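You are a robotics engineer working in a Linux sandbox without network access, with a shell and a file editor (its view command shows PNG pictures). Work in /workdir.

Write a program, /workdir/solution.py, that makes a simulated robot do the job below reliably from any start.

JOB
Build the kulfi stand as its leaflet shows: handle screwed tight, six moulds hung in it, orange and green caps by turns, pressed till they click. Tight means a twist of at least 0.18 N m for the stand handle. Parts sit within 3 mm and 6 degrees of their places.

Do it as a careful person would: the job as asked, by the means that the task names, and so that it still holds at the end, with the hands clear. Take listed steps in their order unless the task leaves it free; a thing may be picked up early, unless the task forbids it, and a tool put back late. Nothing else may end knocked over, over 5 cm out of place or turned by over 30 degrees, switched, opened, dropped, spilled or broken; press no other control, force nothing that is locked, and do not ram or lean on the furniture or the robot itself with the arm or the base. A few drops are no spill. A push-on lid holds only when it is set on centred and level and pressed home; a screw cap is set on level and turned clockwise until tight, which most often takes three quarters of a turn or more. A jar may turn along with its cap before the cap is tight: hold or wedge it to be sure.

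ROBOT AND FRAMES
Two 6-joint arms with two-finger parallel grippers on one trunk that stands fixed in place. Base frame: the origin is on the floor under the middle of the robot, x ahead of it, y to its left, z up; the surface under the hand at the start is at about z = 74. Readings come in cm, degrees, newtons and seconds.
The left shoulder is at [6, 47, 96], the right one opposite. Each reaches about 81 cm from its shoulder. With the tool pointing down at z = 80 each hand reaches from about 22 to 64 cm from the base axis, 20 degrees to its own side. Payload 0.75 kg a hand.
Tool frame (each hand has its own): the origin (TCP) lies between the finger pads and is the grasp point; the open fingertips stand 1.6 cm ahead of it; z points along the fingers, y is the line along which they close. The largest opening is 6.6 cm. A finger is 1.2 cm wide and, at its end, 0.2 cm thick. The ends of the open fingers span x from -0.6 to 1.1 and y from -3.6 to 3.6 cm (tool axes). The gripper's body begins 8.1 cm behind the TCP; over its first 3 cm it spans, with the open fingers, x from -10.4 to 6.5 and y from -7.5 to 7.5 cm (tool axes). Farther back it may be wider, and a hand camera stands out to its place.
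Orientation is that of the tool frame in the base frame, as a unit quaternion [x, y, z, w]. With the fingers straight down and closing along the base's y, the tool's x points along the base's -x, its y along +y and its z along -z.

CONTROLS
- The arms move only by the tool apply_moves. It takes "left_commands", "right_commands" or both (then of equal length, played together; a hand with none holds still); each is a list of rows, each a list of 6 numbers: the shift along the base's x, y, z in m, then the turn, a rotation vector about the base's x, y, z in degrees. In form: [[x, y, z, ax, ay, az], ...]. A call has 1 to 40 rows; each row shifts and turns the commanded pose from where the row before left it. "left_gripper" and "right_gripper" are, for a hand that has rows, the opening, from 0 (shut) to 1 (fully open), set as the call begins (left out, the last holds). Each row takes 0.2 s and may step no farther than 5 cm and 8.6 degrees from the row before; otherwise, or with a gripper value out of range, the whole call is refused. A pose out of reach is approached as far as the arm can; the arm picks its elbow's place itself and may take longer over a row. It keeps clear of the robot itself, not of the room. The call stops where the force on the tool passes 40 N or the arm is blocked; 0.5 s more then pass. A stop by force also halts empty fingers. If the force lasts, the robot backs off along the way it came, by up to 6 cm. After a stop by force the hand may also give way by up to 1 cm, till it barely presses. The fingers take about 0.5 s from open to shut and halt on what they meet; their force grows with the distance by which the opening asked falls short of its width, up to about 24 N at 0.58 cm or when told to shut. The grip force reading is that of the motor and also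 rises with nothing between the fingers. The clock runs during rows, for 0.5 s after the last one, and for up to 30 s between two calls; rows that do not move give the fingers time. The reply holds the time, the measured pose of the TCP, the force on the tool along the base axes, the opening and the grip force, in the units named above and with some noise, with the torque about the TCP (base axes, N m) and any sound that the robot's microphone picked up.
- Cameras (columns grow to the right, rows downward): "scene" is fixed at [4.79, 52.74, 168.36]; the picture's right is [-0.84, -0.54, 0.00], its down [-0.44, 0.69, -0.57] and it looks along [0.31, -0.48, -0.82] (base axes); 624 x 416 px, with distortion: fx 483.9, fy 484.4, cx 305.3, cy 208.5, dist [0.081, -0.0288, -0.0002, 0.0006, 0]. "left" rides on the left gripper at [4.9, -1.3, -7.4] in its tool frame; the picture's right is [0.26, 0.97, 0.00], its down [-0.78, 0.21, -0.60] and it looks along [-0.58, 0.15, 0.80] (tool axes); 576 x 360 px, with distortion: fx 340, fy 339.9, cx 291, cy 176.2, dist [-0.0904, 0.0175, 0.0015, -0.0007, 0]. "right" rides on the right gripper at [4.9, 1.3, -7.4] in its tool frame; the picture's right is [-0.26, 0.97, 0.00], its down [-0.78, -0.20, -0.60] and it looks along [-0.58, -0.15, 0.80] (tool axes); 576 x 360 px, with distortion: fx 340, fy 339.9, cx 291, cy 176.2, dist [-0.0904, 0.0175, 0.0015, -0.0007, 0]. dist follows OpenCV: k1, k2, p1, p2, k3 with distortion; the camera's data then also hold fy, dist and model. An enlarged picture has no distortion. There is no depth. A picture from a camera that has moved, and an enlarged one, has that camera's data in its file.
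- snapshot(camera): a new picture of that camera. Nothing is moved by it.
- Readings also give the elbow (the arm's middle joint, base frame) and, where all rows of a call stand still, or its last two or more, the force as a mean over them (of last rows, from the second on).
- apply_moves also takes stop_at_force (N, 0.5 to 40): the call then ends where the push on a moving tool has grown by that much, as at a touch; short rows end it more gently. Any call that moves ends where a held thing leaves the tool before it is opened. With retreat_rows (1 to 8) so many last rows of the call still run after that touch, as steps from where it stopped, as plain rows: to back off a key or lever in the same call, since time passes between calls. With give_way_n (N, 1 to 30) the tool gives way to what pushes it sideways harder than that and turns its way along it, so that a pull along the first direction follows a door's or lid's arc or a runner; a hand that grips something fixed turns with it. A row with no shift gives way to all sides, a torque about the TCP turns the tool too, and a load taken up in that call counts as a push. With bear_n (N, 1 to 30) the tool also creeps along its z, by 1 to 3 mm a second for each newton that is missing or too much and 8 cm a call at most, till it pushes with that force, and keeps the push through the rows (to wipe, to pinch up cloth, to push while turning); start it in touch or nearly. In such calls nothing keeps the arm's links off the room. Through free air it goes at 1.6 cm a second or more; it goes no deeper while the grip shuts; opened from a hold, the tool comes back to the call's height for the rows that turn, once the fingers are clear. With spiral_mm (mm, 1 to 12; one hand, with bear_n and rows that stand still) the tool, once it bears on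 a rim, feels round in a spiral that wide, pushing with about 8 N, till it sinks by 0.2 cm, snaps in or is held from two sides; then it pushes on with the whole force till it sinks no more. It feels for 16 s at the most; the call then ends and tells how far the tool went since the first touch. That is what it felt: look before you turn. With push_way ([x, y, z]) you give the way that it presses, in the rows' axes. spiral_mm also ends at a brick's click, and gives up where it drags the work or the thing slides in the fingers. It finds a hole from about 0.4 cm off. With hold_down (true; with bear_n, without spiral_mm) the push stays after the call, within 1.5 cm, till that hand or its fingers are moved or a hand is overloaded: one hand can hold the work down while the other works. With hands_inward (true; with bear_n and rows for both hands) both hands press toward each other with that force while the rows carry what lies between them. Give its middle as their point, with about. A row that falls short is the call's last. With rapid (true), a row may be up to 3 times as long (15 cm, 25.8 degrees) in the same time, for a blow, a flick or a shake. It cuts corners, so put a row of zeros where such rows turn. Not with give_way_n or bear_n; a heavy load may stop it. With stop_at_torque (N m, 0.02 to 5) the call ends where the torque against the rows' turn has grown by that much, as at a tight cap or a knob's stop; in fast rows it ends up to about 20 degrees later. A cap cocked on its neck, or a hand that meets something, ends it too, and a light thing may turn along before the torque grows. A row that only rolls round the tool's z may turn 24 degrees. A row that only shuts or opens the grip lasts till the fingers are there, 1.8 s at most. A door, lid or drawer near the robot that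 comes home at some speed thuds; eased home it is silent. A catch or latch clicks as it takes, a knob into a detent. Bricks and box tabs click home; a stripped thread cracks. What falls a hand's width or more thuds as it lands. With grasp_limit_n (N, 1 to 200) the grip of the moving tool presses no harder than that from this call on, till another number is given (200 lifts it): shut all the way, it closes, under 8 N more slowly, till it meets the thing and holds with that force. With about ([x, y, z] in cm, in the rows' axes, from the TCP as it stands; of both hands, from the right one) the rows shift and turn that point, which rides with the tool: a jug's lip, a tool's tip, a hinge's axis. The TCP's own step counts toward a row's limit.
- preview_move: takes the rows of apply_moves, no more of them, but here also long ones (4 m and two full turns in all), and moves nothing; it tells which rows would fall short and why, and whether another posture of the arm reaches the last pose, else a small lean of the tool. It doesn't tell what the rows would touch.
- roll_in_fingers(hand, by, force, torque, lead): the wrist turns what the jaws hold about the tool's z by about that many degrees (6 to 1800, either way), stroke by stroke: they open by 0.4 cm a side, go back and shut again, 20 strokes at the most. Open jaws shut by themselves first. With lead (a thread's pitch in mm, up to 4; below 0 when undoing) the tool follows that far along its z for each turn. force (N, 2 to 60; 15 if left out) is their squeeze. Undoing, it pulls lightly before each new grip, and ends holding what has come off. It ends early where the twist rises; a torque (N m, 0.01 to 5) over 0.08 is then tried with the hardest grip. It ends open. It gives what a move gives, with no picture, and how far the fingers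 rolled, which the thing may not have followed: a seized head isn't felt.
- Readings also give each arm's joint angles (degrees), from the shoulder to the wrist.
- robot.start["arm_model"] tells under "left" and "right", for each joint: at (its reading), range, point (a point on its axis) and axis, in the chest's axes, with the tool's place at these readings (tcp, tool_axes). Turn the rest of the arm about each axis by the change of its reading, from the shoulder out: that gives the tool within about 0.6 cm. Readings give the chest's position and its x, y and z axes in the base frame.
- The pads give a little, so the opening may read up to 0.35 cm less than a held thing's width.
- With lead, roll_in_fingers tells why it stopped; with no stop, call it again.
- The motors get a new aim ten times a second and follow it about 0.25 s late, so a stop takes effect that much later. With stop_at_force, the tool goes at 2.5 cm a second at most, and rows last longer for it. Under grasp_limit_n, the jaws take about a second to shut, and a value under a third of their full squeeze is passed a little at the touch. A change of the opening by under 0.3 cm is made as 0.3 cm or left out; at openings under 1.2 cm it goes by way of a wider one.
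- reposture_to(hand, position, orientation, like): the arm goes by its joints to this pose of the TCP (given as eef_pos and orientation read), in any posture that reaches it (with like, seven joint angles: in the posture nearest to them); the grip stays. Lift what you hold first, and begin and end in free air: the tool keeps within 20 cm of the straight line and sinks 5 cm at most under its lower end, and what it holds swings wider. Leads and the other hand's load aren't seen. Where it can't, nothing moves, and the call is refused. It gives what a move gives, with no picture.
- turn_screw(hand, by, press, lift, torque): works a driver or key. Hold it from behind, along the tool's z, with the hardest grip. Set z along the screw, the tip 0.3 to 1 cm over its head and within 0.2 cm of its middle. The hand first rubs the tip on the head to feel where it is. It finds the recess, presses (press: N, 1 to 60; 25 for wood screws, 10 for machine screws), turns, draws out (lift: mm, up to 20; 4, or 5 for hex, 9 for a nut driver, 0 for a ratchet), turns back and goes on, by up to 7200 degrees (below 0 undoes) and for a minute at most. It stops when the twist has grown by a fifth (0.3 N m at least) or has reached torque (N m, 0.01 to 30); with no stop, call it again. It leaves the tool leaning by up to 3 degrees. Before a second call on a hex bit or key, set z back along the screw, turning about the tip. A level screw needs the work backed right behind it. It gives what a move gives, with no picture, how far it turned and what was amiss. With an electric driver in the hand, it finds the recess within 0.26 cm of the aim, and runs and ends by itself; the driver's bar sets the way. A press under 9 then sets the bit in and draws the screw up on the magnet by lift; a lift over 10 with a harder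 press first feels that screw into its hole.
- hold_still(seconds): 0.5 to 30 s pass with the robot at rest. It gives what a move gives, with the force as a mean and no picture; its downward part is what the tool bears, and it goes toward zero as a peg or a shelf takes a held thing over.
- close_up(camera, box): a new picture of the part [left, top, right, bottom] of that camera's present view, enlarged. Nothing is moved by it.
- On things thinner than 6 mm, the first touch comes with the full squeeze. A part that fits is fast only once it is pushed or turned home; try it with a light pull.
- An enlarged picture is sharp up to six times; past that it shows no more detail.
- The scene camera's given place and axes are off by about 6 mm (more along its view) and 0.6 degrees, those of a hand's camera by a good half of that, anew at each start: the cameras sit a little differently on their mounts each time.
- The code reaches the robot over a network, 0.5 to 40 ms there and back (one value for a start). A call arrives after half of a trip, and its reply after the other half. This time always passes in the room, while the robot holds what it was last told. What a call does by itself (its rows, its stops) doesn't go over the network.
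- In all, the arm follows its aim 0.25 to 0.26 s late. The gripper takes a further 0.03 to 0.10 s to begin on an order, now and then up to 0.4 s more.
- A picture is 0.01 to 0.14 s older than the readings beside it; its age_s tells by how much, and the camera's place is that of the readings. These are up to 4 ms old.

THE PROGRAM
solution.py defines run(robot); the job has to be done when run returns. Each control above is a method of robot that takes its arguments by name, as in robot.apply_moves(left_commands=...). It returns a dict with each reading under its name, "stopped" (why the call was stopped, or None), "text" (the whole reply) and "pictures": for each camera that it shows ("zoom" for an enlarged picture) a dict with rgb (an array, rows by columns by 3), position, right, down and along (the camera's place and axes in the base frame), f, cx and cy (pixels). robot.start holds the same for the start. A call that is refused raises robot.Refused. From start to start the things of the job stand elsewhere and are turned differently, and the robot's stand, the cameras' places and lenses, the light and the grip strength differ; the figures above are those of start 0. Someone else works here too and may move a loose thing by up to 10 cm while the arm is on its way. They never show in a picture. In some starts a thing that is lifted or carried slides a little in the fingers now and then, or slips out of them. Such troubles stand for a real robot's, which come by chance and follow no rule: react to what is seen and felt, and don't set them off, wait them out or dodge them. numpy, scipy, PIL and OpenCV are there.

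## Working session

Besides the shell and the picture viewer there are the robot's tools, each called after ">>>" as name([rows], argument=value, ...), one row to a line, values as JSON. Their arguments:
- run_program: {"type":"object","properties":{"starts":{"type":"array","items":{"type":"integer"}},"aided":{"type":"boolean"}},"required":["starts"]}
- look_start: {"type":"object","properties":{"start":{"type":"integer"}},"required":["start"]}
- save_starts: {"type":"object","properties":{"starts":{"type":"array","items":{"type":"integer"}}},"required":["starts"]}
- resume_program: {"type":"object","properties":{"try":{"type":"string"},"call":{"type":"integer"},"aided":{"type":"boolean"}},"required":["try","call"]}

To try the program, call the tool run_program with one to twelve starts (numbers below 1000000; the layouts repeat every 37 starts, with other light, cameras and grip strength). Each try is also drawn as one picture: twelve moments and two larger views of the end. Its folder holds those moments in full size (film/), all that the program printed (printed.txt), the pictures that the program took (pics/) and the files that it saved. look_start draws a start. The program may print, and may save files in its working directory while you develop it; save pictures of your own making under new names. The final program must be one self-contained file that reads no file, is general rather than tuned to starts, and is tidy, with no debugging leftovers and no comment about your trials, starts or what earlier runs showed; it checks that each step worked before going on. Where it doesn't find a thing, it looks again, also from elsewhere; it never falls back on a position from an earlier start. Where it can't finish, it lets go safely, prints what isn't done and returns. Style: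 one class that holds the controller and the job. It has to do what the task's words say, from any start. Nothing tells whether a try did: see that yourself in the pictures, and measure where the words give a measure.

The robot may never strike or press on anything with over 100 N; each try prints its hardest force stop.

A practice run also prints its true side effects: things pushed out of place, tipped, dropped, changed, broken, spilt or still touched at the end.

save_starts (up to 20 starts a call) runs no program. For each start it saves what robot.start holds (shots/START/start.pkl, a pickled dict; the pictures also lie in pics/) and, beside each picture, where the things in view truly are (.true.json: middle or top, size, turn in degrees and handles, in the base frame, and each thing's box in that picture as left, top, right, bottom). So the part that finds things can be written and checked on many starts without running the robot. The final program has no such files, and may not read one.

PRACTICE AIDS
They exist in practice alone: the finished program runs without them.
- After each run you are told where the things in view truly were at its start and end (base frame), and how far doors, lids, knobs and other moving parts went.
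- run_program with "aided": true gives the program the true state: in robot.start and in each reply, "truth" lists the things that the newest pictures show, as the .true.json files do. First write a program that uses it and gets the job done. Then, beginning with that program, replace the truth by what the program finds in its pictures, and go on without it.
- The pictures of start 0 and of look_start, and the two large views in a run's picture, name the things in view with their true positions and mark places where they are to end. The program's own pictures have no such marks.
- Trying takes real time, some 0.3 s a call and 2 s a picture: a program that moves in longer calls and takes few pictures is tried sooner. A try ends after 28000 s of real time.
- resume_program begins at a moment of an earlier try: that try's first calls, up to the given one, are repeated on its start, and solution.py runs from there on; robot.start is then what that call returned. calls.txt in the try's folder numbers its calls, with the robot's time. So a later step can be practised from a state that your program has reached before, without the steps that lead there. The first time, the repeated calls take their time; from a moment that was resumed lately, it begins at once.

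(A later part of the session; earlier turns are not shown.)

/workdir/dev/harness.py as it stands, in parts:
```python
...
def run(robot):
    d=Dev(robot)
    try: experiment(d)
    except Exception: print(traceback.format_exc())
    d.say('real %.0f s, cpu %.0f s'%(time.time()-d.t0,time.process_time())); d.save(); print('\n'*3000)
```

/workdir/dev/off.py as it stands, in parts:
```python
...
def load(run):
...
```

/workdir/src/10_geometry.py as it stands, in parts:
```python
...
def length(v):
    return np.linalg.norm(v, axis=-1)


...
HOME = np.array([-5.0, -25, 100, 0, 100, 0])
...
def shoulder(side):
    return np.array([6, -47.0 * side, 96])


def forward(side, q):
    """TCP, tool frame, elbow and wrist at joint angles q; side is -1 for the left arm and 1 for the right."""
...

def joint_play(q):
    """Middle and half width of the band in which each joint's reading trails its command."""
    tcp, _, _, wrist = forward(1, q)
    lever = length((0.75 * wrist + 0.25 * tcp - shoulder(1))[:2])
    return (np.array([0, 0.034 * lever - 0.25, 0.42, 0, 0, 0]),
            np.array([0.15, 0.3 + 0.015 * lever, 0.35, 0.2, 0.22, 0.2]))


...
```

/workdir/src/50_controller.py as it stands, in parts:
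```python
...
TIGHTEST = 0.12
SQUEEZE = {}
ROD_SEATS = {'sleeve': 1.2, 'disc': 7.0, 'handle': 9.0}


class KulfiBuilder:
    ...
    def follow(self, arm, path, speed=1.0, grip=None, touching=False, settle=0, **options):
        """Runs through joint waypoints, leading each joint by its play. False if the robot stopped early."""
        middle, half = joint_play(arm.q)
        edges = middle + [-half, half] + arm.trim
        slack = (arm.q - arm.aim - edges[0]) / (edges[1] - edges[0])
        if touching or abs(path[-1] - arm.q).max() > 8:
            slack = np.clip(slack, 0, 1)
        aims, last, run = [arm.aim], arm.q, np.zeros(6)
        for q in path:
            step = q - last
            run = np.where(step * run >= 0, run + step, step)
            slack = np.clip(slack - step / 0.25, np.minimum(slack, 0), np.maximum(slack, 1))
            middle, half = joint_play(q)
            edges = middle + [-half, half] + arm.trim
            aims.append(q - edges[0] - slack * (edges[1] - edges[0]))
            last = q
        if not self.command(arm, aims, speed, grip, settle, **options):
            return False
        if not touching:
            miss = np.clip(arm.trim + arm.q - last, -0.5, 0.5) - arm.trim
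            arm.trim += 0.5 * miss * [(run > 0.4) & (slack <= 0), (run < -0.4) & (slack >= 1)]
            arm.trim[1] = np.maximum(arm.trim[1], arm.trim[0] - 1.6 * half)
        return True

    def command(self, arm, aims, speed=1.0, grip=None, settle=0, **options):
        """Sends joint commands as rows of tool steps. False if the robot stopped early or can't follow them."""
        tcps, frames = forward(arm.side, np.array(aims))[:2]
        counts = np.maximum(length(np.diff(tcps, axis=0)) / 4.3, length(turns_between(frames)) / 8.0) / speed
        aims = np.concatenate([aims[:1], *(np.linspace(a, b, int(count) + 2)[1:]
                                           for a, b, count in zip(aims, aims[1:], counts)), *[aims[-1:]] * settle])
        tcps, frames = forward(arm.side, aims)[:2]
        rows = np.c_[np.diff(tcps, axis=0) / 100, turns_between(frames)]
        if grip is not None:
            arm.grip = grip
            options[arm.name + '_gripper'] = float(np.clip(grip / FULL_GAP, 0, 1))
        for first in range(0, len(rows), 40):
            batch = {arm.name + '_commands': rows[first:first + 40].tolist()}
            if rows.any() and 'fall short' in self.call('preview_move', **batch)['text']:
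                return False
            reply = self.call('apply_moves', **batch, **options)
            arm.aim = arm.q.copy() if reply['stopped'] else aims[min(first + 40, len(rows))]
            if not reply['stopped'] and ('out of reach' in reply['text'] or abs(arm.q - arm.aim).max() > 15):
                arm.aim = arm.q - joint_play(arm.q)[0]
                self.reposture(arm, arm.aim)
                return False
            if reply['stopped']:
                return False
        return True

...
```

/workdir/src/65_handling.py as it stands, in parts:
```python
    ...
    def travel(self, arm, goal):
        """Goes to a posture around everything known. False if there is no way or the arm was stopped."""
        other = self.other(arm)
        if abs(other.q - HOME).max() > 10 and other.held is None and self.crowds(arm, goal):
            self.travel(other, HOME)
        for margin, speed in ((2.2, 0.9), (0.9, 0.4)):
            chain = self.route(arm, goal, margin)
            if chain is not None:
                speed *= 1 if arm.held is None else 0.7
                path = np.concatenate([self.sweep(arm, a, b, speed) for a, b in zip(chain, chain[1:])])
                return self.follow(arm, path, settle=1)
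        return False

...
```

```bash
cd /workdir && sed -i 's/except Exception: print(traceback.format_exc())/except Exception: print("\\n".join(traceback.format_exc().split("\\n")[-14:]))/' dev/harness.py && cat p dev/c.py dev/v.py && W=200 ./p 27 016 | head -40; python3 dev/c.py 27 100 118 left | cut -c1-220
```

```text
#!/bin/bash
# p START [RUN]: printed text of the latest run of a start
d=$(ls -d /workdir/runs/${2:-*}_start$1 | tail -1); echo $d; grep -v '^$' $d/printed.txt | cut -c1-${W:-220}
from v import *
D=log(sys.argv[1])
for c in D['calls']:
    if int(sys.argv[2])<=c['n']<=int(sys.argv[3]) and 'left_eef_pos' in c['reply']:
        h=sys.argv[4] if len(sys.argv)>4 else 'left'; k=int(h=='right'); r=c['reply']
        print(c['n'],r['time_s'],c['kw'],'aim',c['aims'][k],'q',c['qs'][k],r[h+'_eef_pos'],'F',r[h+'_contact_force'],'g',r[h+'_finger_gap'])
# v.py RUN_or_START n n ... : pictures with the model drawn in (suffix r = raw)
from off import *
import os
def log(run):
    d=sorted(glob.glob('/workdir/runs/*_start'+run if '_' not in run else '/workdir/runs/'+run))[-1]
    D=pickle.load(open(d+'/log.pkl','rb')); D['by']={v.n:v for v in D['shots']}; D['dir']=d; return D
def shot(D,n):
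    v=D['by'][n]
    if v.rgb.ndim<3: v.rgb=cv2.imdecode(v.rgb,cv2.IMREAD_COLOR)
    return v
def overlay(v,parts,z=1):
    im=cv2.resize(v.rgb[...,::-1],None,fx=z,fy=z,interpolation=cv2.INTER_CUBIC)
    for p in parts:
        if ((middle_of(p)-v.eye)@v.frame[:,2])>3: draw(v,outline(p,v.eye,.35)[0],im,(255,0,255) if getattr(p,'place','')=='held' else (255,0,0),z)
    return im
if __name__=='__main__':
    if os.path.exists('/workdir/tmp/a.png'): os.remove('/workdir/tmp/a.png')
    D=log(sys.argv[1]); ims=[]
    for a in sys.argv[2:]:
        v=shot(D,int(a.rstrip('r'))); z=(1 if len(sys.argv)>4 else 1.5)*576/v.rgb.shape[1] if len(sys.argv)>3 else 1152/v.rgb.shape[1]
        im=overlay(v,[] if a[-1]=='r' else [thing(k,o,f,place=p) for k,o,f,p in v.model if p not in('hand','lost')],z); cv2.putText(im,a,(5,20),0,.6,(0,255,0),2); ims.append(im)
    mont(ims,'/workdir/tmp/a.png',1 if len(ims)==1 else 2 if len(ims)<=4 else 3)
/workdir/runs/016_start27
[98 85s] take_stock = None
[98 85s] CHECKPOINT stock
[98 85s] [foot[38.    5.87 79.1 ] t0.0]
[98 85s] > fetch foot[58.26  9.5  79.3 ] t0.2 [foot[38.    5.87 79.1 ] t0.0]
[98 85s]  plan_transfer = plan(1.07 visit(left lean-20 tilt20 az144 c0.57 o2.4) -> visit(left lean-20 tilt20 az120 c0.26 o2.4))
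[98 85s]  > take foot[58.26  9.5  79.3 ] t0.2 visit(left lean-20 tilt20 az144 c0.57 o2.4)
[102 120s]   rate = foot[58.22  9.52 79.33] t0.2 s0.84 r1.88 d0.11 off[ 0.02 -0.28  0.23] tilt0
[105 122s]   rate = foot[58.19  9.54 79.35] t0.2 s0.85 r1.97 d0.05 off[-0.01 -0.26  0.25] tilt0
[112 128s]   lift = True
[112 128s]  take = True
[112 128s] fetch = left
[112 128s] > set_down left [foot[38.    5.87 79.1 ] t0.0]
[114 129s]  STOPPED apply_moves stopped in row 5 (left hand): the force on the tool passed its limit at 40 N (the readings are from after the stop); the commanded pose is now the measured one
[114 129s]  travel left [ 51.52  27.63  91.26   2.83  41.06 -12.29] = False
[114 129s]  bring = None
[114 129s] set_down = False
[114 129s] CHECKPOINT foot
[114 129s] > fetch sleeve[68.93 49.59 77.17] t0.6 [sleeve[58.18  9.54 78.35] t0.0]
[114 129s]  plan_transfer = plan(1.07 visit(left lean-30 tilt31 az174 c0.35 o3.6) -> visit(left lean-30 tilt30 az135 c0.35 o3.6))
[114 129s]  > take sleeve[68.93 49.59 77.17] t0.6 visit(left lean-30 tilt31 az174 c0.35 o3.6)
[114 129s]   travel left [ -4.02  35.5   81.85   7.14  32.53 -16.69] = False
[114 129s]  take = False
[114 129s]  plan_transfer = plan(1.07 visit(left lean-30 tilt31 az174 c0.35 o3.6) -> visit(left lean-30 tilt30 az135 c0.35 o3.6))
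[114 129s]  > take sleeve[68.93 49.59 77.17] t0.6 visit(left lean-30 tilt31 az174 c0.35 o3.6)
[114 129s]   travel left [ -4.02  35.5   81.85   7.14  32.53 -16.69] = False
[114 129s]  take = False
[114 129s]  plan_transfer = plan(1.07 visit(left lean-30 tilt31 az174 c0.35 o3.6) -> visit(left lean-30 tilt30 az135 c0.35 o3.6))
[114 129s]  > take sleeve[68.93 49.59 77.17] t0.6 visit(left lean-30 tilt31 az174 c0.35 o3.6)
[114 129s]   travel left [ -4.02  35.5   81.85   7.14  32.53 -16.69] = False
[114 129s]  take = False
[114 129s]  plan_transfer = plan(1.07 visit(left lean-30 tilt31 az174 c0.35 o3.6) -> visit(left lean-30 tilt30 az135 c0.35 o3.6))
[114 129s]  > take sleeve[68.93 49.59 77.17] t0.6 visit(left lean-30 tilt31 az174 c0.35 o3.6)
[114 129s]   travel left [ -4.02  35.5   81.85   7.14  32.53 -16.69] = False
[114 129s]  take = False
[114 129s] fetch = None
[114 129s] real 137 s, cpu 50 s
100 118.8 {} aim [ -4.86 -26.07 100.01  -0.04 100.29  -0.05] q [36.04 44.78 53.74 -1.84 61.5  -0.79] [56.38, 11.04, 89.84] F [-7.0, 5.3, -0.4] g 6.59
101 120.2 {'left_gripper': 0.3636363636363637} aim [36.12 44.11 53.22 -1.73 60.94 -1.08] q [36.04 44.7  53.83 -1.64 61.08 -1.25] [56.43, 10.92, 89.92] F [-4.5, 4.4, 0.4] g 2.4
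104 121.8 {} aim [36.12 44.11 53.22 -1.73 60.94 -1.08] q [36.07 49.25 51.62 -1.58 58.82 -0.93] [57.24, 10.26, 86.63] F [-5.7, 4.8, 0.7] g 2.4
107 123.0 {} aim [36.16 48.73 50.83 -1.6  58.64 -0.61] q [36.09 51.67 50.28 -1.64 57.85 -0.49] [57.61, 9.98, 84.92] F [-6.5, 5.4, 0.1] g 2.4
109 124.7 {} aim [36.18 51.38 49.08 -1.58 57.83 -0.53] q [36.08 55.71 46.64 -1.37 57.27 -0.85] [58.32, 9.38, 82.79] F [-8.5, 5.8, 1.0] g 2.4
110 125.8 {'grasp_limit_n': 200, 'left_gripper': 0.0} aim [36.19 55.23 45.66 -1.44 57.34 -1.1 ] q [36.08 56.07 45.78 -1.41 57.91 -1.07] [58.39, 9.34, 82.84] F [-10.3, 7.1, 0.0] g 0.76
112 127.9 {} aim [36.19 55.23 45.66 -1.44 57.34 -1.1 ] q [36.1  56.09 41.65 -1.42 64.96 -1.02] [57.91, 9.7, 84.63] F [0.4, -0.4, -11.9] g 0.76
114 129.4 {} aim [36.19 50.64 40.87 -1.47 64.54 -0.89] q [36.2  55.27 46.05 -1.46 66.23 -1.18] [56.15, 10.88, 82.75] F [-11.1, 6.9, -2.9] g 0.76
```

```bash
cd /workdir && ls runs/016_start27 runs/016_start27/film; python3 dev/c.py 1 100 130 left | cut -c1-220;  W=200 ./p 1 016 | head -60
```

```text
runs/016_start27:
calls.txt
ck_114_foot.pkl
ck_98_stock.pkl
film
film.png
log.pkl
pics
printed.txt
solution.py
views.pkl

runs/016_start27/film:
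00_0s.png
01_7s.png
02_19s.png
03_26s.png
04_41s.png
05_47s.png
06_59s.png
07_66s.png
08_81s.png
09_115s.png
10_129s.png
11_129s.png
100 118.5 {} aim [ -4.93 -26.14 100.19  -0.11 100.15  -0.17] q [ -5.1  -24.94 100.16  -0.13  99.96  -0.08] [29.38, 49.13, 113.46] F [3.8, 1.2, 2.1] g 6.6
101 119.5 {'right_gripper': 0.3636363636363637} aim [ -4.93 -26.14 100.19  -0.11 100.15  -0.17] q [ -5.1  -24.94 100.16  -0.13  99.96  -0.08] [29.38, 49.13, 113.46] F [4.1, 0.8, 1.9] g 6.6
104 121.0 {} aim [ -4.93 -26.14 100.19  -0.11 100.15  -0.17] q [ -5.1  -24.94 100.16  -0.13  99.96  -0.08] [29.38, 49.13, 113.46] F [3.9, 1.0, 1.7] g 6.6
107 122.2 {} aim [ -4.93 -26.14 100.19  -0.11 100.15  -0.17] q [ -5.1  -24.95 100.18  -0.13  99.94  -0.08] [29.38, 49.13, 113.45] F [3.8, 0.8, 2.4] g 6.6
109 123.9 {} aim [ -4.93 -26.14 100.19  -0.11 100.15  -0.17] q [ -5.1  -24.95 100.18  -0.13  99.94  -0.08] [29.38, 49.13, 113.45] F [4.4, 0.4, 2.2] g 6.6
110 125.0 {'grasp_limit_n': 200, 'right_gripper': 0.0} aim [ -4.93 -26.14 100.19  -0.11 100.15  -0.17] q [ -5.1  -24.95 100.18  -0.13  99.94  -0.08] [29.38, 49.13, 113.45] F [2.7, 1.1, 2.8] g 6.6
112 127.1 {} aim [ -4.93 -26.14 100.19  -0.11 100.15  -0.17] q [ -5.1  -24.95 100.18  -0.13  99.94  -0.08] [29.38, 49.13, 113.45] F [2.9, 0.6, 2.7] g 6.6
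114 129.8 {} aim [ -4.93 -26.14 100.19  -0.11 100.15  -0.17] q [ -5.1  -24.95 100.18  -0.13  99.94  -0.08] [29.38, 49.13, 113.45] F [3.2, 0.2, 1.7] g 6.6
117 131.2 {} aim [ -4.93 -26.14 100.19  -0.11 100.15  -0.17] q [ -5.1  -24.95 100.18  -0.13  99.94  -0.08] [29.38, 49.13, 113.45] F [3.5, 0.0, 2.2] g 6.6
119 132.1 {} aim [ -4.93 -26.14 100.19  -0.11 100.15  -0.17] q [ -5.1  -24.95 100.18  -0.13  99.94  -0.08] [29.38, 49.13, 113.45] F [3.5, 0.6, 2.0] g 6.6
121 133.0 {} aim [ -4.93 -26.14 100.19  -0.11 100.15  -0.17] q [ -5.1  -24.95 100.18  -0.13  99.94  -0.08] [29.38, 49.13, 113.45] F [2.9, 0.6, 1.9] g 6.6
123 134.1 {} aim [ -4.93 -26.14 100.19  -0.11 100.15  -0.17] q [ -5.1  -24.95 100.18  -0.13  99.94  -0.08] [29.38, 49.13, 113.45] F [2.9, 0.2, 1.6] g 6.6
124 135.9 {'right_gripper': 0.3636363636363637} aim [ -4.93 -26.14 100.19  -0.11 100.15  -0.17] q [ -5.1  -24.97 100.19  -0.13  99.95  -0.08] [29.37, 49.13, 113.45] F [3.3, 0.7, 3.6] g 6.6
126 137.2 {} aim [ -4.93 -26.14 100.19  -0.11 100.15  -0.17] q [ -5.1  -24.97 100.19  -0.13  99.95  -0.08] [29.37, 49.13, 113.45] F [2.9, 1.4, 2.4] g 6.6
128 138.7 {} aim [ -4.93 -26.14 100.19  -0.11 100.15  -0.17] q [ -5.1  -24.97 100.19  -0.13  99.95  -0.08] [29.37, 49.13, 113.45] F [3.5, 0.7, 2.3] g 6.6
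/workdir/runs/016_start1
[98 85s] take_stock = None
[98 85s] CHECKPOINT stock
[98 85s] [foot[28.26  0.21 79.1 ] t0.0]
[98 85s] > fetch foot[34.51 -8.24 79.47] t0.5 [foot[28.26  0.21 79.1 ] t0.0]
[98 85s]  plan_transfer = plan(0.21 visit(right lean-0 tilt1 az-124 c0.10 o2.4) -> visit(right lean-0 tilt0 az-105 c0.11 o2.4))
[98 85s]  > take foot[34.51 -8.24 79.47] t0.5 visit(right lean-0 tilt1 az-124 c0.10 o2.4)
[102 120s]   rate = foot[34.47 -8.28 79.48] t0.5 s0.79 r1.79 d0.05 off[0.27 0.32 0.38] tilt0
[105 121s]   rate = foot[34.49 -8.25 79.47] t0.5 s0.77 r1.78 d0.03 off[0.29 0.35 0.37] tilt0
[112 127s]   lift = True
[112 127s]  take = True
[112 127s] fetch = right
[112 127s] > set_down right [foot[28.26  0.21 79.1 ] t0.0]
[114 130s]  bring = visit(right lean-0 tilt0 az-105 c0.11 o2.4)
[115 130s]  measure_hold = foot[28.01 -0.04 82.17] t1.0 s0.85 d0.04 off[0.21 0.36 0.37] tilt1
[123 134s]  lower right [28.26  0.21 73.85] [0. 0. 1.] 0.30 = 0.54
[129 139s]  release right 2.40 = pic129
[129 139s]  rate = foot[28.24  0.22 79.47] t0.6 s0.85 r1.94 d0.05 off[0.24 0.32 0.37] tilt0
[129 139s] set_down = True
[129 139s] CHECKPOINT foot
[129 139s] > fetch sleeve[55.73  7.77 76.98] t0.5 [sleeve[28.2   0.21 78.48] t0.0]
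[129 139s]  plan_transfer = plan(1.07 visit(left lean-20 tilt20 az140 c0.55 o3.6) -> visit(left lean-20 tilt20 az75 c0.28 o3.6))
[129 139s]  > take sleeve[55.73  7.77 76.98] t0.5 visit(left lean-20 tilt20 az140 c0.55 o3.6)
[133 144s]   rate = sleeve[55.91  7.7  76.75] t0.4 s0.86 r1.40 d0.11 off[ 0.31  0.3  -0.15] tilt0
[136 146s]   rate = sleeve[55.83  7.74 76.83] t0.4 s0.84 r1.46 d0.05 off[ 0.23  0.34 -0.07] tilt0
[143 152s]   lift = True
[143 152s]  take = True
[143 152s] fetch = left
[143 152s] hold [ 1.85 -0.    5.2 ] [-0.34  0.   -0.94]
[144 152s] measure_hold = sleeve[55.87  7.74 81.34] t0.4 s0.84 d0.05 off[ 0.27  0.44 -0.06] tilt0
[144 152s] hold [1.82 0.02 5.15] [-0.34 -0.   -0.94]
[148 160s] bring = visit(left lean-20 tilt20 az75 c0.28 o3.6)
[149 160s] measure_hold = sleeve[28.33  0.05 91.66] t0.1 s0.90 d0.05 off[0.23 0.15 0.06] tilt0
[149 160s] hold [ 1.82 -0.02  5.15] [-0.34  0.01 -0.94] foot off[0.24 0.32 0.37] tilt0
[164 178s] look_at [28.29  0.23 86.07] 5 2 [26, 33, 42] [55, 64, 72] [right] = [pic161, pic164]
[164 178s] measure_hold = sleeve[28.38  0.44 90.05] t0.5 s0.89 d0.03 off[0.28 0.34 0.35] tilt0
[164 178s] sight left foot[28.23  0.24 79.49] t0.5 [28.29  0.23 86.07] = [foot[28.23  0.24 79.49] t0.5 s0.83 d0.03, sleeve[28.38  0.44 90.05] t0.5 s0.89 d0.03]
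[164 178s] off[0.23 0.34 0.39] tilt0 [0.86 0.79] [0.87 0.92]
[164 178s] seen error [0.08 0.19 2.56] tilt 0.48
[169 181s] hover [-0.06 -0.01  0.58] true [-0.1  0.   8.6]
[169 181s] CHECKPOINT hoversleeve
[171 183s] lower left [28.28  0.24 83.79] [0. 0. 1.] 0.25 = 0.02
[171 183s] [-0.05 -0.05 -0.78] tcp[28.15 -0.01 88.92] gap1.86 F[ 0.9 -1.2  2.7] T[0.16, 0.06, -0.03]
[174 186s] lower left [28.28  0.24 76.59] [0. 0. 1.] 0.60 = 0.17
[174 186s] tcp[28.28  0.01 81.87] gap1.86 F[0.9 0.1 3.2] T[0.14, 0.1, -0.05]
[176 188s] lower left [28.28  0.24 75.39] [0. 0. 1.] 0.30 = 0.19
[176 188s] tcp[28.28 -0.01 80.69] gap1.84 F[0.9 0.9 9.5] T[0.29, 0.15, -0.05]
[182 193s] release left 3.60 = pic182
[183 193s] off[0.26 0.29 0.37] tilt0 {'name': 'black sleeve', 'centre': [28.1, -0.1, 78.1], 'size': [2.0, 2.0, 5.8], 'yaw': -125.0, 'tilt': 0, 'foot_top_z': [75.2, 81.0]} off[0.23 0.34 0.39] tilt0
[183 193s] CHECKPOINT sleeve
[183 193s] > fetch disc[ 50.88 -34.67  75.98] t0.9 [disc[28.25  0.24 82.39] t0.0]
[183 193s]  plan_transfer = plan(3.68 visit(right lean-0 tilt1 az-160 c1.83 o4.0) -> visit(right lean-0 tilt0 az-105 c1.85 o4.0))
[183 193s]  > take disc[ 50.88 -34.67  75.98] t0.9 visit(right lean-0 tilt1 az-160 c1.83 o4.0)
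Traceback (most recent call last):
  File "solution.py", line 1621, in run
    try: experiment(d)
         ~~~~~~~~~~^^^
  File "solution.py", line 1659, in experiment
    arm=thread(d,kind)
  File "solution.py", line 1627, in thread
```

```bash
cd /workdir && cat dev/mont.py; python3 dev/v.py 016_start27 102 105
```

```text
import sys,cv2,numpy as np
def mont(files,out,cols=3,scale=1):
    ims=[cv2.imread(f) if isinstance(f,str) else f for f in files]
    ims=[cv2.resize(i,None,fx=scale,fy=scale,interpolation=cv2.INTER_CUBIC if scale>1 else cv2.INTER_AREA) for i in ims]
    h=max(i.shape[0] for i in ims);w=max(i.shape[1] for i in ims)
    rows=(len(ims)+cols-1)//cols
    M=np.zeros((rows*h,cols*w,3),np.uint8)
    for k,i in enumerate(ims):
        M[k//cols*h:k//cols*h+i.shape[0],k%cols*w:k%cols*w+i.shape[1]]=i
    cv2.imwrite(out,M)
if __name__=='__main__':
    mont(sys.argv[4:],sys.argv[1],int(sys.argv[2]),float(sys.argv[3]))
```

View /workdir/tmp/a.png

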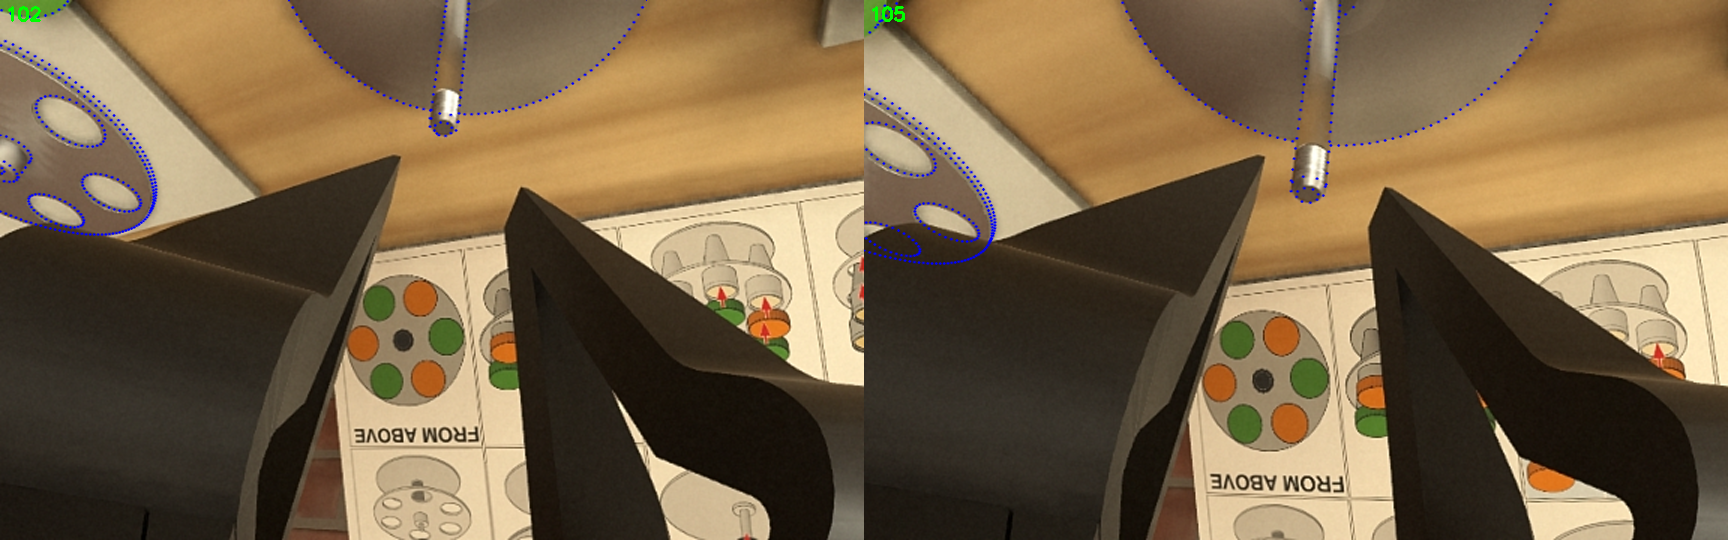

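```bash
cd /workdir && python3 dev/c.py 016_start1 100 130 right | cut -c1-200; ls runs; grep -n "" runs/016_start27/calls.txt | sed -n 108,120p | cut -c1-300
```

```text
100 118.5 {} aim [ -4.82 -26.    99.89  -0.08 100.24   0.03] q [54.17 28.95 78.3  -2.22 73.88  1.43] [34.72, -8.49, 90.47] F [-3.2, -4.0, 0.2] g 6.6
101 119.5 {'right_gripper': 0.3636363636363637} aim [54.51 28.56 77.6  -2.31 73.44  1.57] q [54.38 28.96 78.28 -2.61 73.44  1.75] [34.78, -8.33, 90.47] F [-2.9, -3.5, 0.1] g 2.44
104 121.0 {} aim [54.51 28.56 77.6  -2.31 73.44  1.57] q [54.26 31.02 81.76 -1.82 67.72  1.46] [34.57, -8.31, 87.01] F [0.1, 0.9, 2.0] g 2.44
107 122.2 {} aim [54.05 30.71 81.59 -1.69 67.62  1.04] q [54.15 32.74 82.79 -2.14 65.22  1.06] [34.71, -8.42, 85.07] F [0.7, 1.1, 1.4] g 2.44
109 123.9 {} aim [53.98 32.43 82.54 -2.21 65.29  0.78] q [54.19 34.57 83.91 -2.19 62.28  1.07] [34.68, -8.41, 83.01] F [0.5, 1.0, 2.3] g 2.44
110 125.0 {'grasp_limit_n': 200, 'right_gripper': 0.0} aim [54.14 34.41 83.61 -1.98 62.32  1.15] q [54.21 34.56 83.94 -2.08 62.2   1.19] [34.64, -8.37, 83.0] F [0.7, -0.2, 6.9] g 0.76
112 127.1 {} aim [54.14 34.41 83.61 -1.98 62.32  1.15] q [54.13 32.21 82.18 -2.11 68.32  1.31] [34.36, -8.95, 85.83] F [0.5, 0.8, -12.4] g 0.76
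114 129.8 {} aim [54.14 28.45 80.6  -2.04 69.04  1.28] q [65.7  40.13 68.04 -2.5  73.44 -6.79] [28.11, -0.07, 85.74] F [0.0, 0.4, -7.1] g 0.76
117 131.2 {} aim [65.88 38.83 67.63 -2.6  73.32 -6.93] q [65.66 42.3  69.28 -2.55 70.02 -7.17] [28.18, 0.01, 83.14] F [-0.3, -0.6, -5.6] g 0.76
119 132.1 {} aim [65.42 40.92 69.23 -2.29 69.39 -7.16] q [65.5  42.18 69.73 -2.51 69.53 -7.08] [28.28, -0.09, 83.03] F [2.3, 4.9, -4.2] g 0.76
121 133.0 {} aim [65.26 38.79 69.51 -2.11 68.89 -6.8 ] q [65.46 42.03 69.92 -2.22 68.82 -7.05] [28.3, 0.1, 83.07] F [2.3, 4.7, -9.2] g 0.76
123 134.1 {} aim [65.29 38.18 68.8  -1.98 68.86 -6.75] q [65.55 41.93 70.12 -2.47 68.32 -6.44] [28.33, 0.18, 83.06] F [-1.1, -3.1, 14.4] g 0.76
124 135.9 {'right_gripper': 0.3636363636363637} aim [65.48 41.73 69.77 -2.37 67.66 -6.71] q [65.55 41.9  70.21 -2.47 68.27 -6.44] [28.32, 0.16, 83.05] F [0.2, 0.6, -0.2] g 2.37
126 137.2 {} aim [65.48 41.73 69.77 -2.37 67.66 -6.71] q [65.49 40.02 68.87 -2.48 71.38 -6.46] [28.39, 0.14, 85.42] F [0.0, 0.2, -1.9] g 2.37
128 138.7 {} aim [65.47 37.25 68.14 -2.37 71.49 -6.71] q [65.64 35.87 65.19 -2.4  78.97 -6.5 ] [28.15, -0.08, 91.06] F [2.5, 2.7, -1.5] g 2.37
003_start0
004_start0
004_start2
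004_start4
005_start0
005_start10
006_start2
007_start2
007_start8
008_start2
009_start0
009_start1
009_start19
009_start27
009_start35
009_start6
010_start0
010_start1
010_start19
010_start27
010_start35
010_start6
011_start1
011_start27
012_start1
013_start1
014_start1
015_start1
016_start1
016_start27
108:108 123.0 s preview_move
109:109 124.7 s apply_moves
110:110 125.8 s apply_moves
111:111 125.8 s preview_move
112:112 127.9 s apply_moves
113:113 128.1 s preview_move
114:114 129.4 s apply_moves
```

```bash
cd /workdir && python3 dev/mont.py tmp/a.png 2 1.3 runs/016_start27/film/09_115s.png runs/016_start27/film/11_129s.png; python3 - <<'E'
import pickle,sys
sys.path.insert(0,'dev')
d=pickle.load(open('shots/27/start.pkl','rb'))
print(d.keys())
print(d['text'][:3000] if 'text' in d else '')
print(d['arm_model'])
E
```

```text
dict_keys(['stopped', 'text', 'time_s', 'left_eef_pos', 'left_orientation', 'left_contact_force', 'left_ft_torque', 'left_finger_gap', 'left_gripper_force', 'left_joint angles', 'left_elbow', 'right_eef_pos', 'right_orientation', 'right_contact_force', 'right_ft_torque', 'right_finger_gap', 'right_gripper_force', 'right_joint angles', 'right_elbow', 'chest position', 'chest axes', 'pictures', 'arm_model'])
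time_s: 0.0
left_eef_pos: [32.8, 25.97, 110.68]
left_orientation: [0.0, 1.0, 0.003, -0.005]
left_contact_force: [0.4, -0.2, 0.0]
left_ft_torque: [-0.03, -0.03, -0.01]
left_finger_gap: 6.59
left_gripper_force: 0.1
left_joint angles: [38.0, -2.5, 0.0, 84.0, 0.1, 99.2, 38.0]
left_elbow: [9.7, 44.09, 126.21]
right_eef_pos: [34.33, -8.75, 101.6]
right_orientation: [0.0, 1.0, -0.006, -0.004]
right_contact_force: [0.1, -0.3, -0.1]
right_ft_torque: [0.02, 0.01, 0.05]
right_finger_gap: 6.59
right_gripper_force: 0.0
right_joint angles: [53.5, 24.6, 0.0, 63.9, 0.0, 92.4, 53.5]
right_elbow: [16.71, -32.6, 120.8]
chest position: [-0.01, 0.01, 96.0]
chest axes: [[1.0, 0.0, 0.0], [0.0, 1.0, 0.0], [0.0, 0.0, 1.0]]
{'left': {'at': [38.05, -2.48, 0.0, 84.02, 0.11, 99.23, 38.01], 'range': [[-175.0, 175.0], [-104.0, 70.0], [0.0, 0.0], [2.0, 178.0], [-175.0, 175.0], [-105.0, 126.0], [-175.0, 175.0]], 'point': [[6.0, 47.0, -4.8], [6.0, 47.0, 0.0], [6.0, 47.0, 0.0], [9.66, 44.13, 30.23], [25.24, 31.94, 33.17], [33.03, 25.85, 34.65], [32.91, 25.92, 24.17]], 'axis': [[0.0, 0.0, -1.0], [0.6163, 0.7875, 0.0], [0.0, 0.0, 0.0], [0.6163, 0.7875, 0.0], [-0.7789, 0.6096, -0.1472], [0.6165, 0.7873, -0.0019], [0.0117, -0.0068, 0.9999]], 'slides': [False, False, False, False, False, False, False], 'tcp': [32.8, 25.98, 14.67], 'tool_axes': [[-0.9999, 0.0002, 0.0109], [0.0002, 1.0, 0.0068], [-0.0109, 0.0068, -0.9999]]}, 'right': {'at': [53.49, 24.65, 0.0, 63.87, 0.02, 92.4, 53.45], 'range': [[-175.0, 175.0], [-104.0, 70.0], [0.0, 0.0], [2.0, 178.0], [-175.0, 175.0], [-105.0, 126.0], [-175.0, 175.0]], 'point': [[6.0, -47.0, -4.8], [6.0, -47.0, 0.0], [6.0, -47.0, 0.0], [16.66, -32.59, 24.78], [28.56, -16.52, 25.3], [34.5, -8.49, 25.56], [34.4, -8.62, 15.08]], 'axis': [[0.0, 0.0, 1.0], [-0.8038, 0.5949, 0.0],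 [0.0, 0.0, 0.0], [-0.8038, 0.5949, 0.0], [0.5947, 0.8035, 0.0258], [-0.8038, 0.5949, 0.0004], [-0.0098, -0.0127, -0.9999]], 'slides': [False, False, False, False, False, False, False], 'tcp': [34.32, -8.74, 5.59], 'tool_axes': [[-1.0, 0.0001, 0.009], [0.0, 0.9999, -0.0127], [-0.009, -0.0127, -0.9999]]}}
```

View /workdir/tmp/a.png

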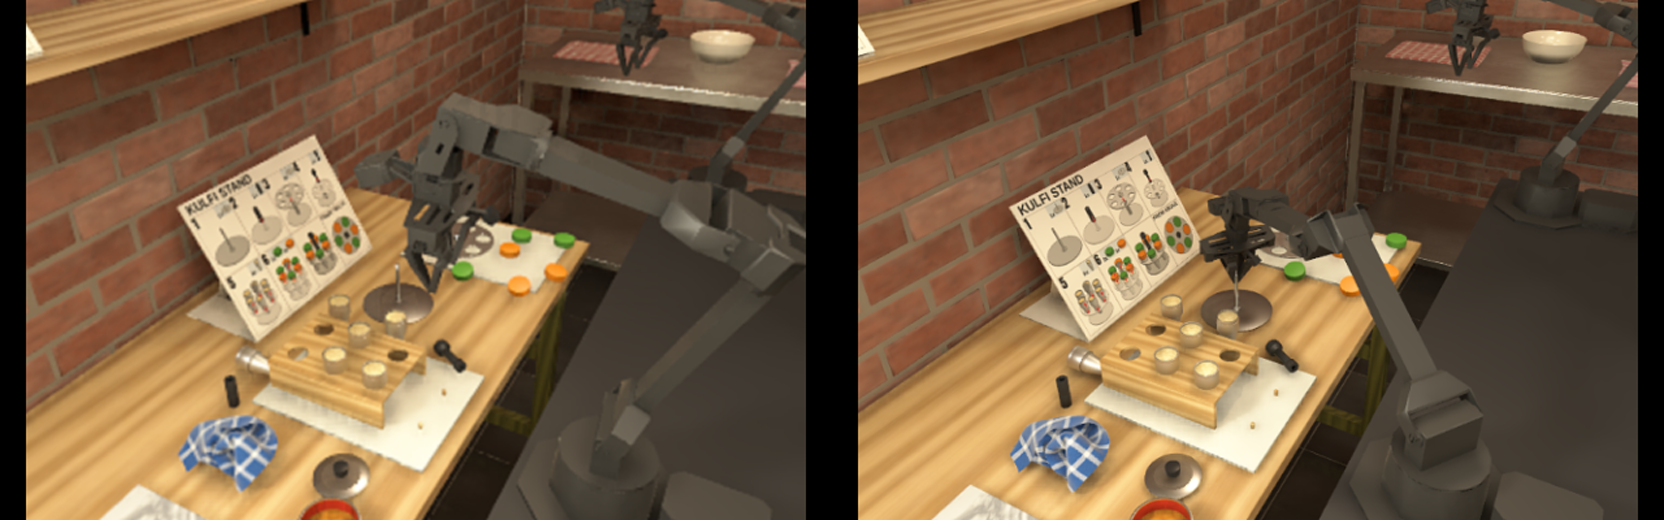

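```bash
cd /workdir
python3 - <<'E'
import re
def sub(f,a,b,n=1):
    s=open(f).read(); assert a in s,(f,a); open(f,'w').write(s.replace(a,b) if n==0 else s.replace(a,b,n))
sub('src/10_geometry.py','''def joint_play(q):
    """Middle and half width of the band in which each joint's reading trails its command."""
    tcp, _, _, wrist = forward(1, q)
    lever = length((0.75 * wrist + 0.25 * tcp - shoulder(1))[:2])
    return (np.array([0, 0.034 * lever - 0.25, 0.42, 0, 0, 0]),
            np.array([0.15, 0.3 + 0.015 * lever, 0.35, 0.2, 0.22, 0.2]))
''','''def joint_play(q, weight=0.0):
    """The edges of the band in which each joint's reading trails its command, with a weight in the hand."""
    tcp, _, elbow, wrist = forward(1, q)
    lever = length((0.75 * wrist + 0.25 * tcp - shoulder(1))[:2])
    torques = weight / 100 * np.array([0, length((tcp - shoulder(1))[:2]), length((tcp - elbow)[:2]), 0, 0, 0])
    middle = np.array([0, 0.034 * lever - 0.25, 0.42, 0, 0, 0]) + [0, 0.35, 0.22, 0, 0, 0] * torques
    half = np.array([0.15, 0.3 + 0.015 * lever, 0.35, 0.2, 0.22, 0.2]) + 0.1 * torques
    return middle + [-half, half]
''')
sub('src/50_controller.py','''        middle, half = joint_play(arm.q)
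        edges = middle + [-half, half] + arm.trim
''','''        weight = WEIGHTS.get(arm.held.kind, 0) if arm.held else 0
        edges = joint_play(arm.q, weight) + arm.trim
''')
sub('src/50_controller.py','''            middle, half = joint_play(q)
            edges = middle + [-half, half] + arm.trim
''','''            edges = joint_play(q, weight) + arm.trim
''')
sub('src/50_controller.py','''        if not touching:
            miss''','''        if not touching and weight < 2:
            miss''')
sub('src/50_controller.py','arm.trim[0] - 1.6 * half)','arm.trim[0] - 0.8 * np.ptp(joint_play(last), axis=0))')
sub('src/50_controller.py','arm.q - joint_play(arm.q)[0]','arm.q - joint_play(arm.q).mean(0)')
sub('src/50_controller.py','SQUEEZE = {}\n',"SQUEEZE = {}\nWEIGHTS = {'foot': 7.5, 'disc': 3.0, 'mould': 1.0}\n")
sub('src/65_handling.py','''            self.travel(other, HOME)
        for margin''','''            self.go_round(other, HOME)
        return self.go_round(arm, goal)

    def go_round(self, arm, goal):
        for margin''')
E
python3 dev/c.py 011_start1 113 136 right | cut -c1-200
```

```text
114 184.1 {} aim [16.41 30.3  85.94 -2.95 63.32  2.69] q [16.29 30.6  86.41 -2.85 63.76  2.73] [51.27, -34.7, 85.16] F [-4.7, -1.4, 1.0] g 2.37
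115 185.4 {'right_gripper': 0.6060606060606061} aim [16.41 30.3  85.94 -2.95 63.32  2.69] q [16.27 30.64 86.43 -2.72 63.69  2.79] [51.27, -34.67, 85.12] F [2.5, -0.1, 0.7] g 3.96
117 187.2 {} aim [15.84 33.56 89.28 -2.69 57.49  2.2 ] q [16.09 33.86 89.21 -2.79 58.13  2.64] [50.84, -34.93, 81.22] F [-0.1, 0.2, 1.5] g 3.96
119 188.3 {} aim [15.8  35.58 89.83 -2.52 54.97  1.99] q [16.   35.59 90.26 -2.87 54.76  2.27] [50.88, -34.98, 79.35] F [0.9, 0.3, 2.0] g 3.96
120 190.0 {} aim [15.88 38.41 89.31 -2.37 52.63  2.33] q [15.99 38.6  90.07 -2.8  52.74  2.54] [50.77, -34.98, 76.98] F [-4.1, -0.8, 0.5] g 3.96
121 191.1 {'grasp_limit_n': 200, 'right_gripper': 0.0} aim [15.88 38.41 89.31 -2.37 52.63  2.33] q [15.99 38.8  89.78 -2.68 52.69  2.46] [50.9, -34.91, 76.93] F [-5.1, -1.8, 1.3] g 2.3
122 193.2 {} aim [15.88 31.56 88.25 -2.35 58.98  2.29] q [15.9  34.1  89.24 -2.3  58.36  2.07] [50.68, -34.98, 81.01] F [0.4, 0.3, -5.2] g 2.3
124 197.9 {} aim [15.88 31.56 88.25 -2.35 58.98  2.29] q [15.89 34.09 89.25 -2.3  58.35  2.06] [50.68, -34.99, 81.01] F [0.9, 0.8, -5.3] g 2.3
125 203.3 {} aim [ 65.83  36.95  62.3   -2.85  81.64 -21.82] q [ 65.79  37.58  62.91  -2.92  81.55 -21.46] [28.18, -0.13, 90.69] F [-0.6, -1.8, -0.4] g 2.3
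127 204.6 {} aim [ 65.41  38.76  65.31  -2.43  77.05 -22.11] q [ 65.57  39.14  65.69  -2.65  77.08 -21.77] [28.3, -0.09, 87.84] F [-0.1, 0.8, -0.9] g 2.3
128 207.1 {} aim [ 65.41  40.06  66.65  -2.43  74.5  -22.07] q [ 65.49  40.34  67.05  -2.64  74.62 -21.74] [28.35, -0.12, 86.05] F [1.0, 1.0, -0.2] g 2.3
130 208.6 {} aim [ 65.53  40.94  67.44  -2.43  72.83 -21.88] q [ 65.48  41.    68.06  -2.6   72.8  -21.69] [28.34, -0.12, 84.94] F [0.2, -1.8, 2.7] g 2.3
131 210.7 {} aim [ 65.71  42.27  68.41  -2.49  70.52 -21.6 ] q [ 65.51  42.47  68.58  -2.57  70.92 -21.42] [28.33, -0.03, 83.33] F [0.0, -0.6, 5.3] g 2.3
132 212.5 {'right_gripper': 0.6060606060606061} aim [ 65.71  42.27  68.41  -2.49  70.52 -21.6 ] q [ 65.51  42.47  68.58  -2.57  70.92 -21.42] [28.33, -0.03, 83.33] F [0.5, -0.5, -0.6] g 3.98
133 213.8 {} aim [ 65.71  38.39  66.49  -2.49  74.02 -21.6 ] q [ 65.44  41.29  66.57  -2.44  74.31 -21.5 ] [28.4, 0.05, 85.41] F [-0.2, 0.2, -2.5] g 3.98
134 215.3 {} aim [ 65.78  35.14  61.29  -2.62  82.15 -21.41] q [ 65.64  38.28  61.15  -2.44  82.55 -21.41] [28.3, 0.21, 90.95] F [0.5, -0.1, -2.7] g 3.98
```

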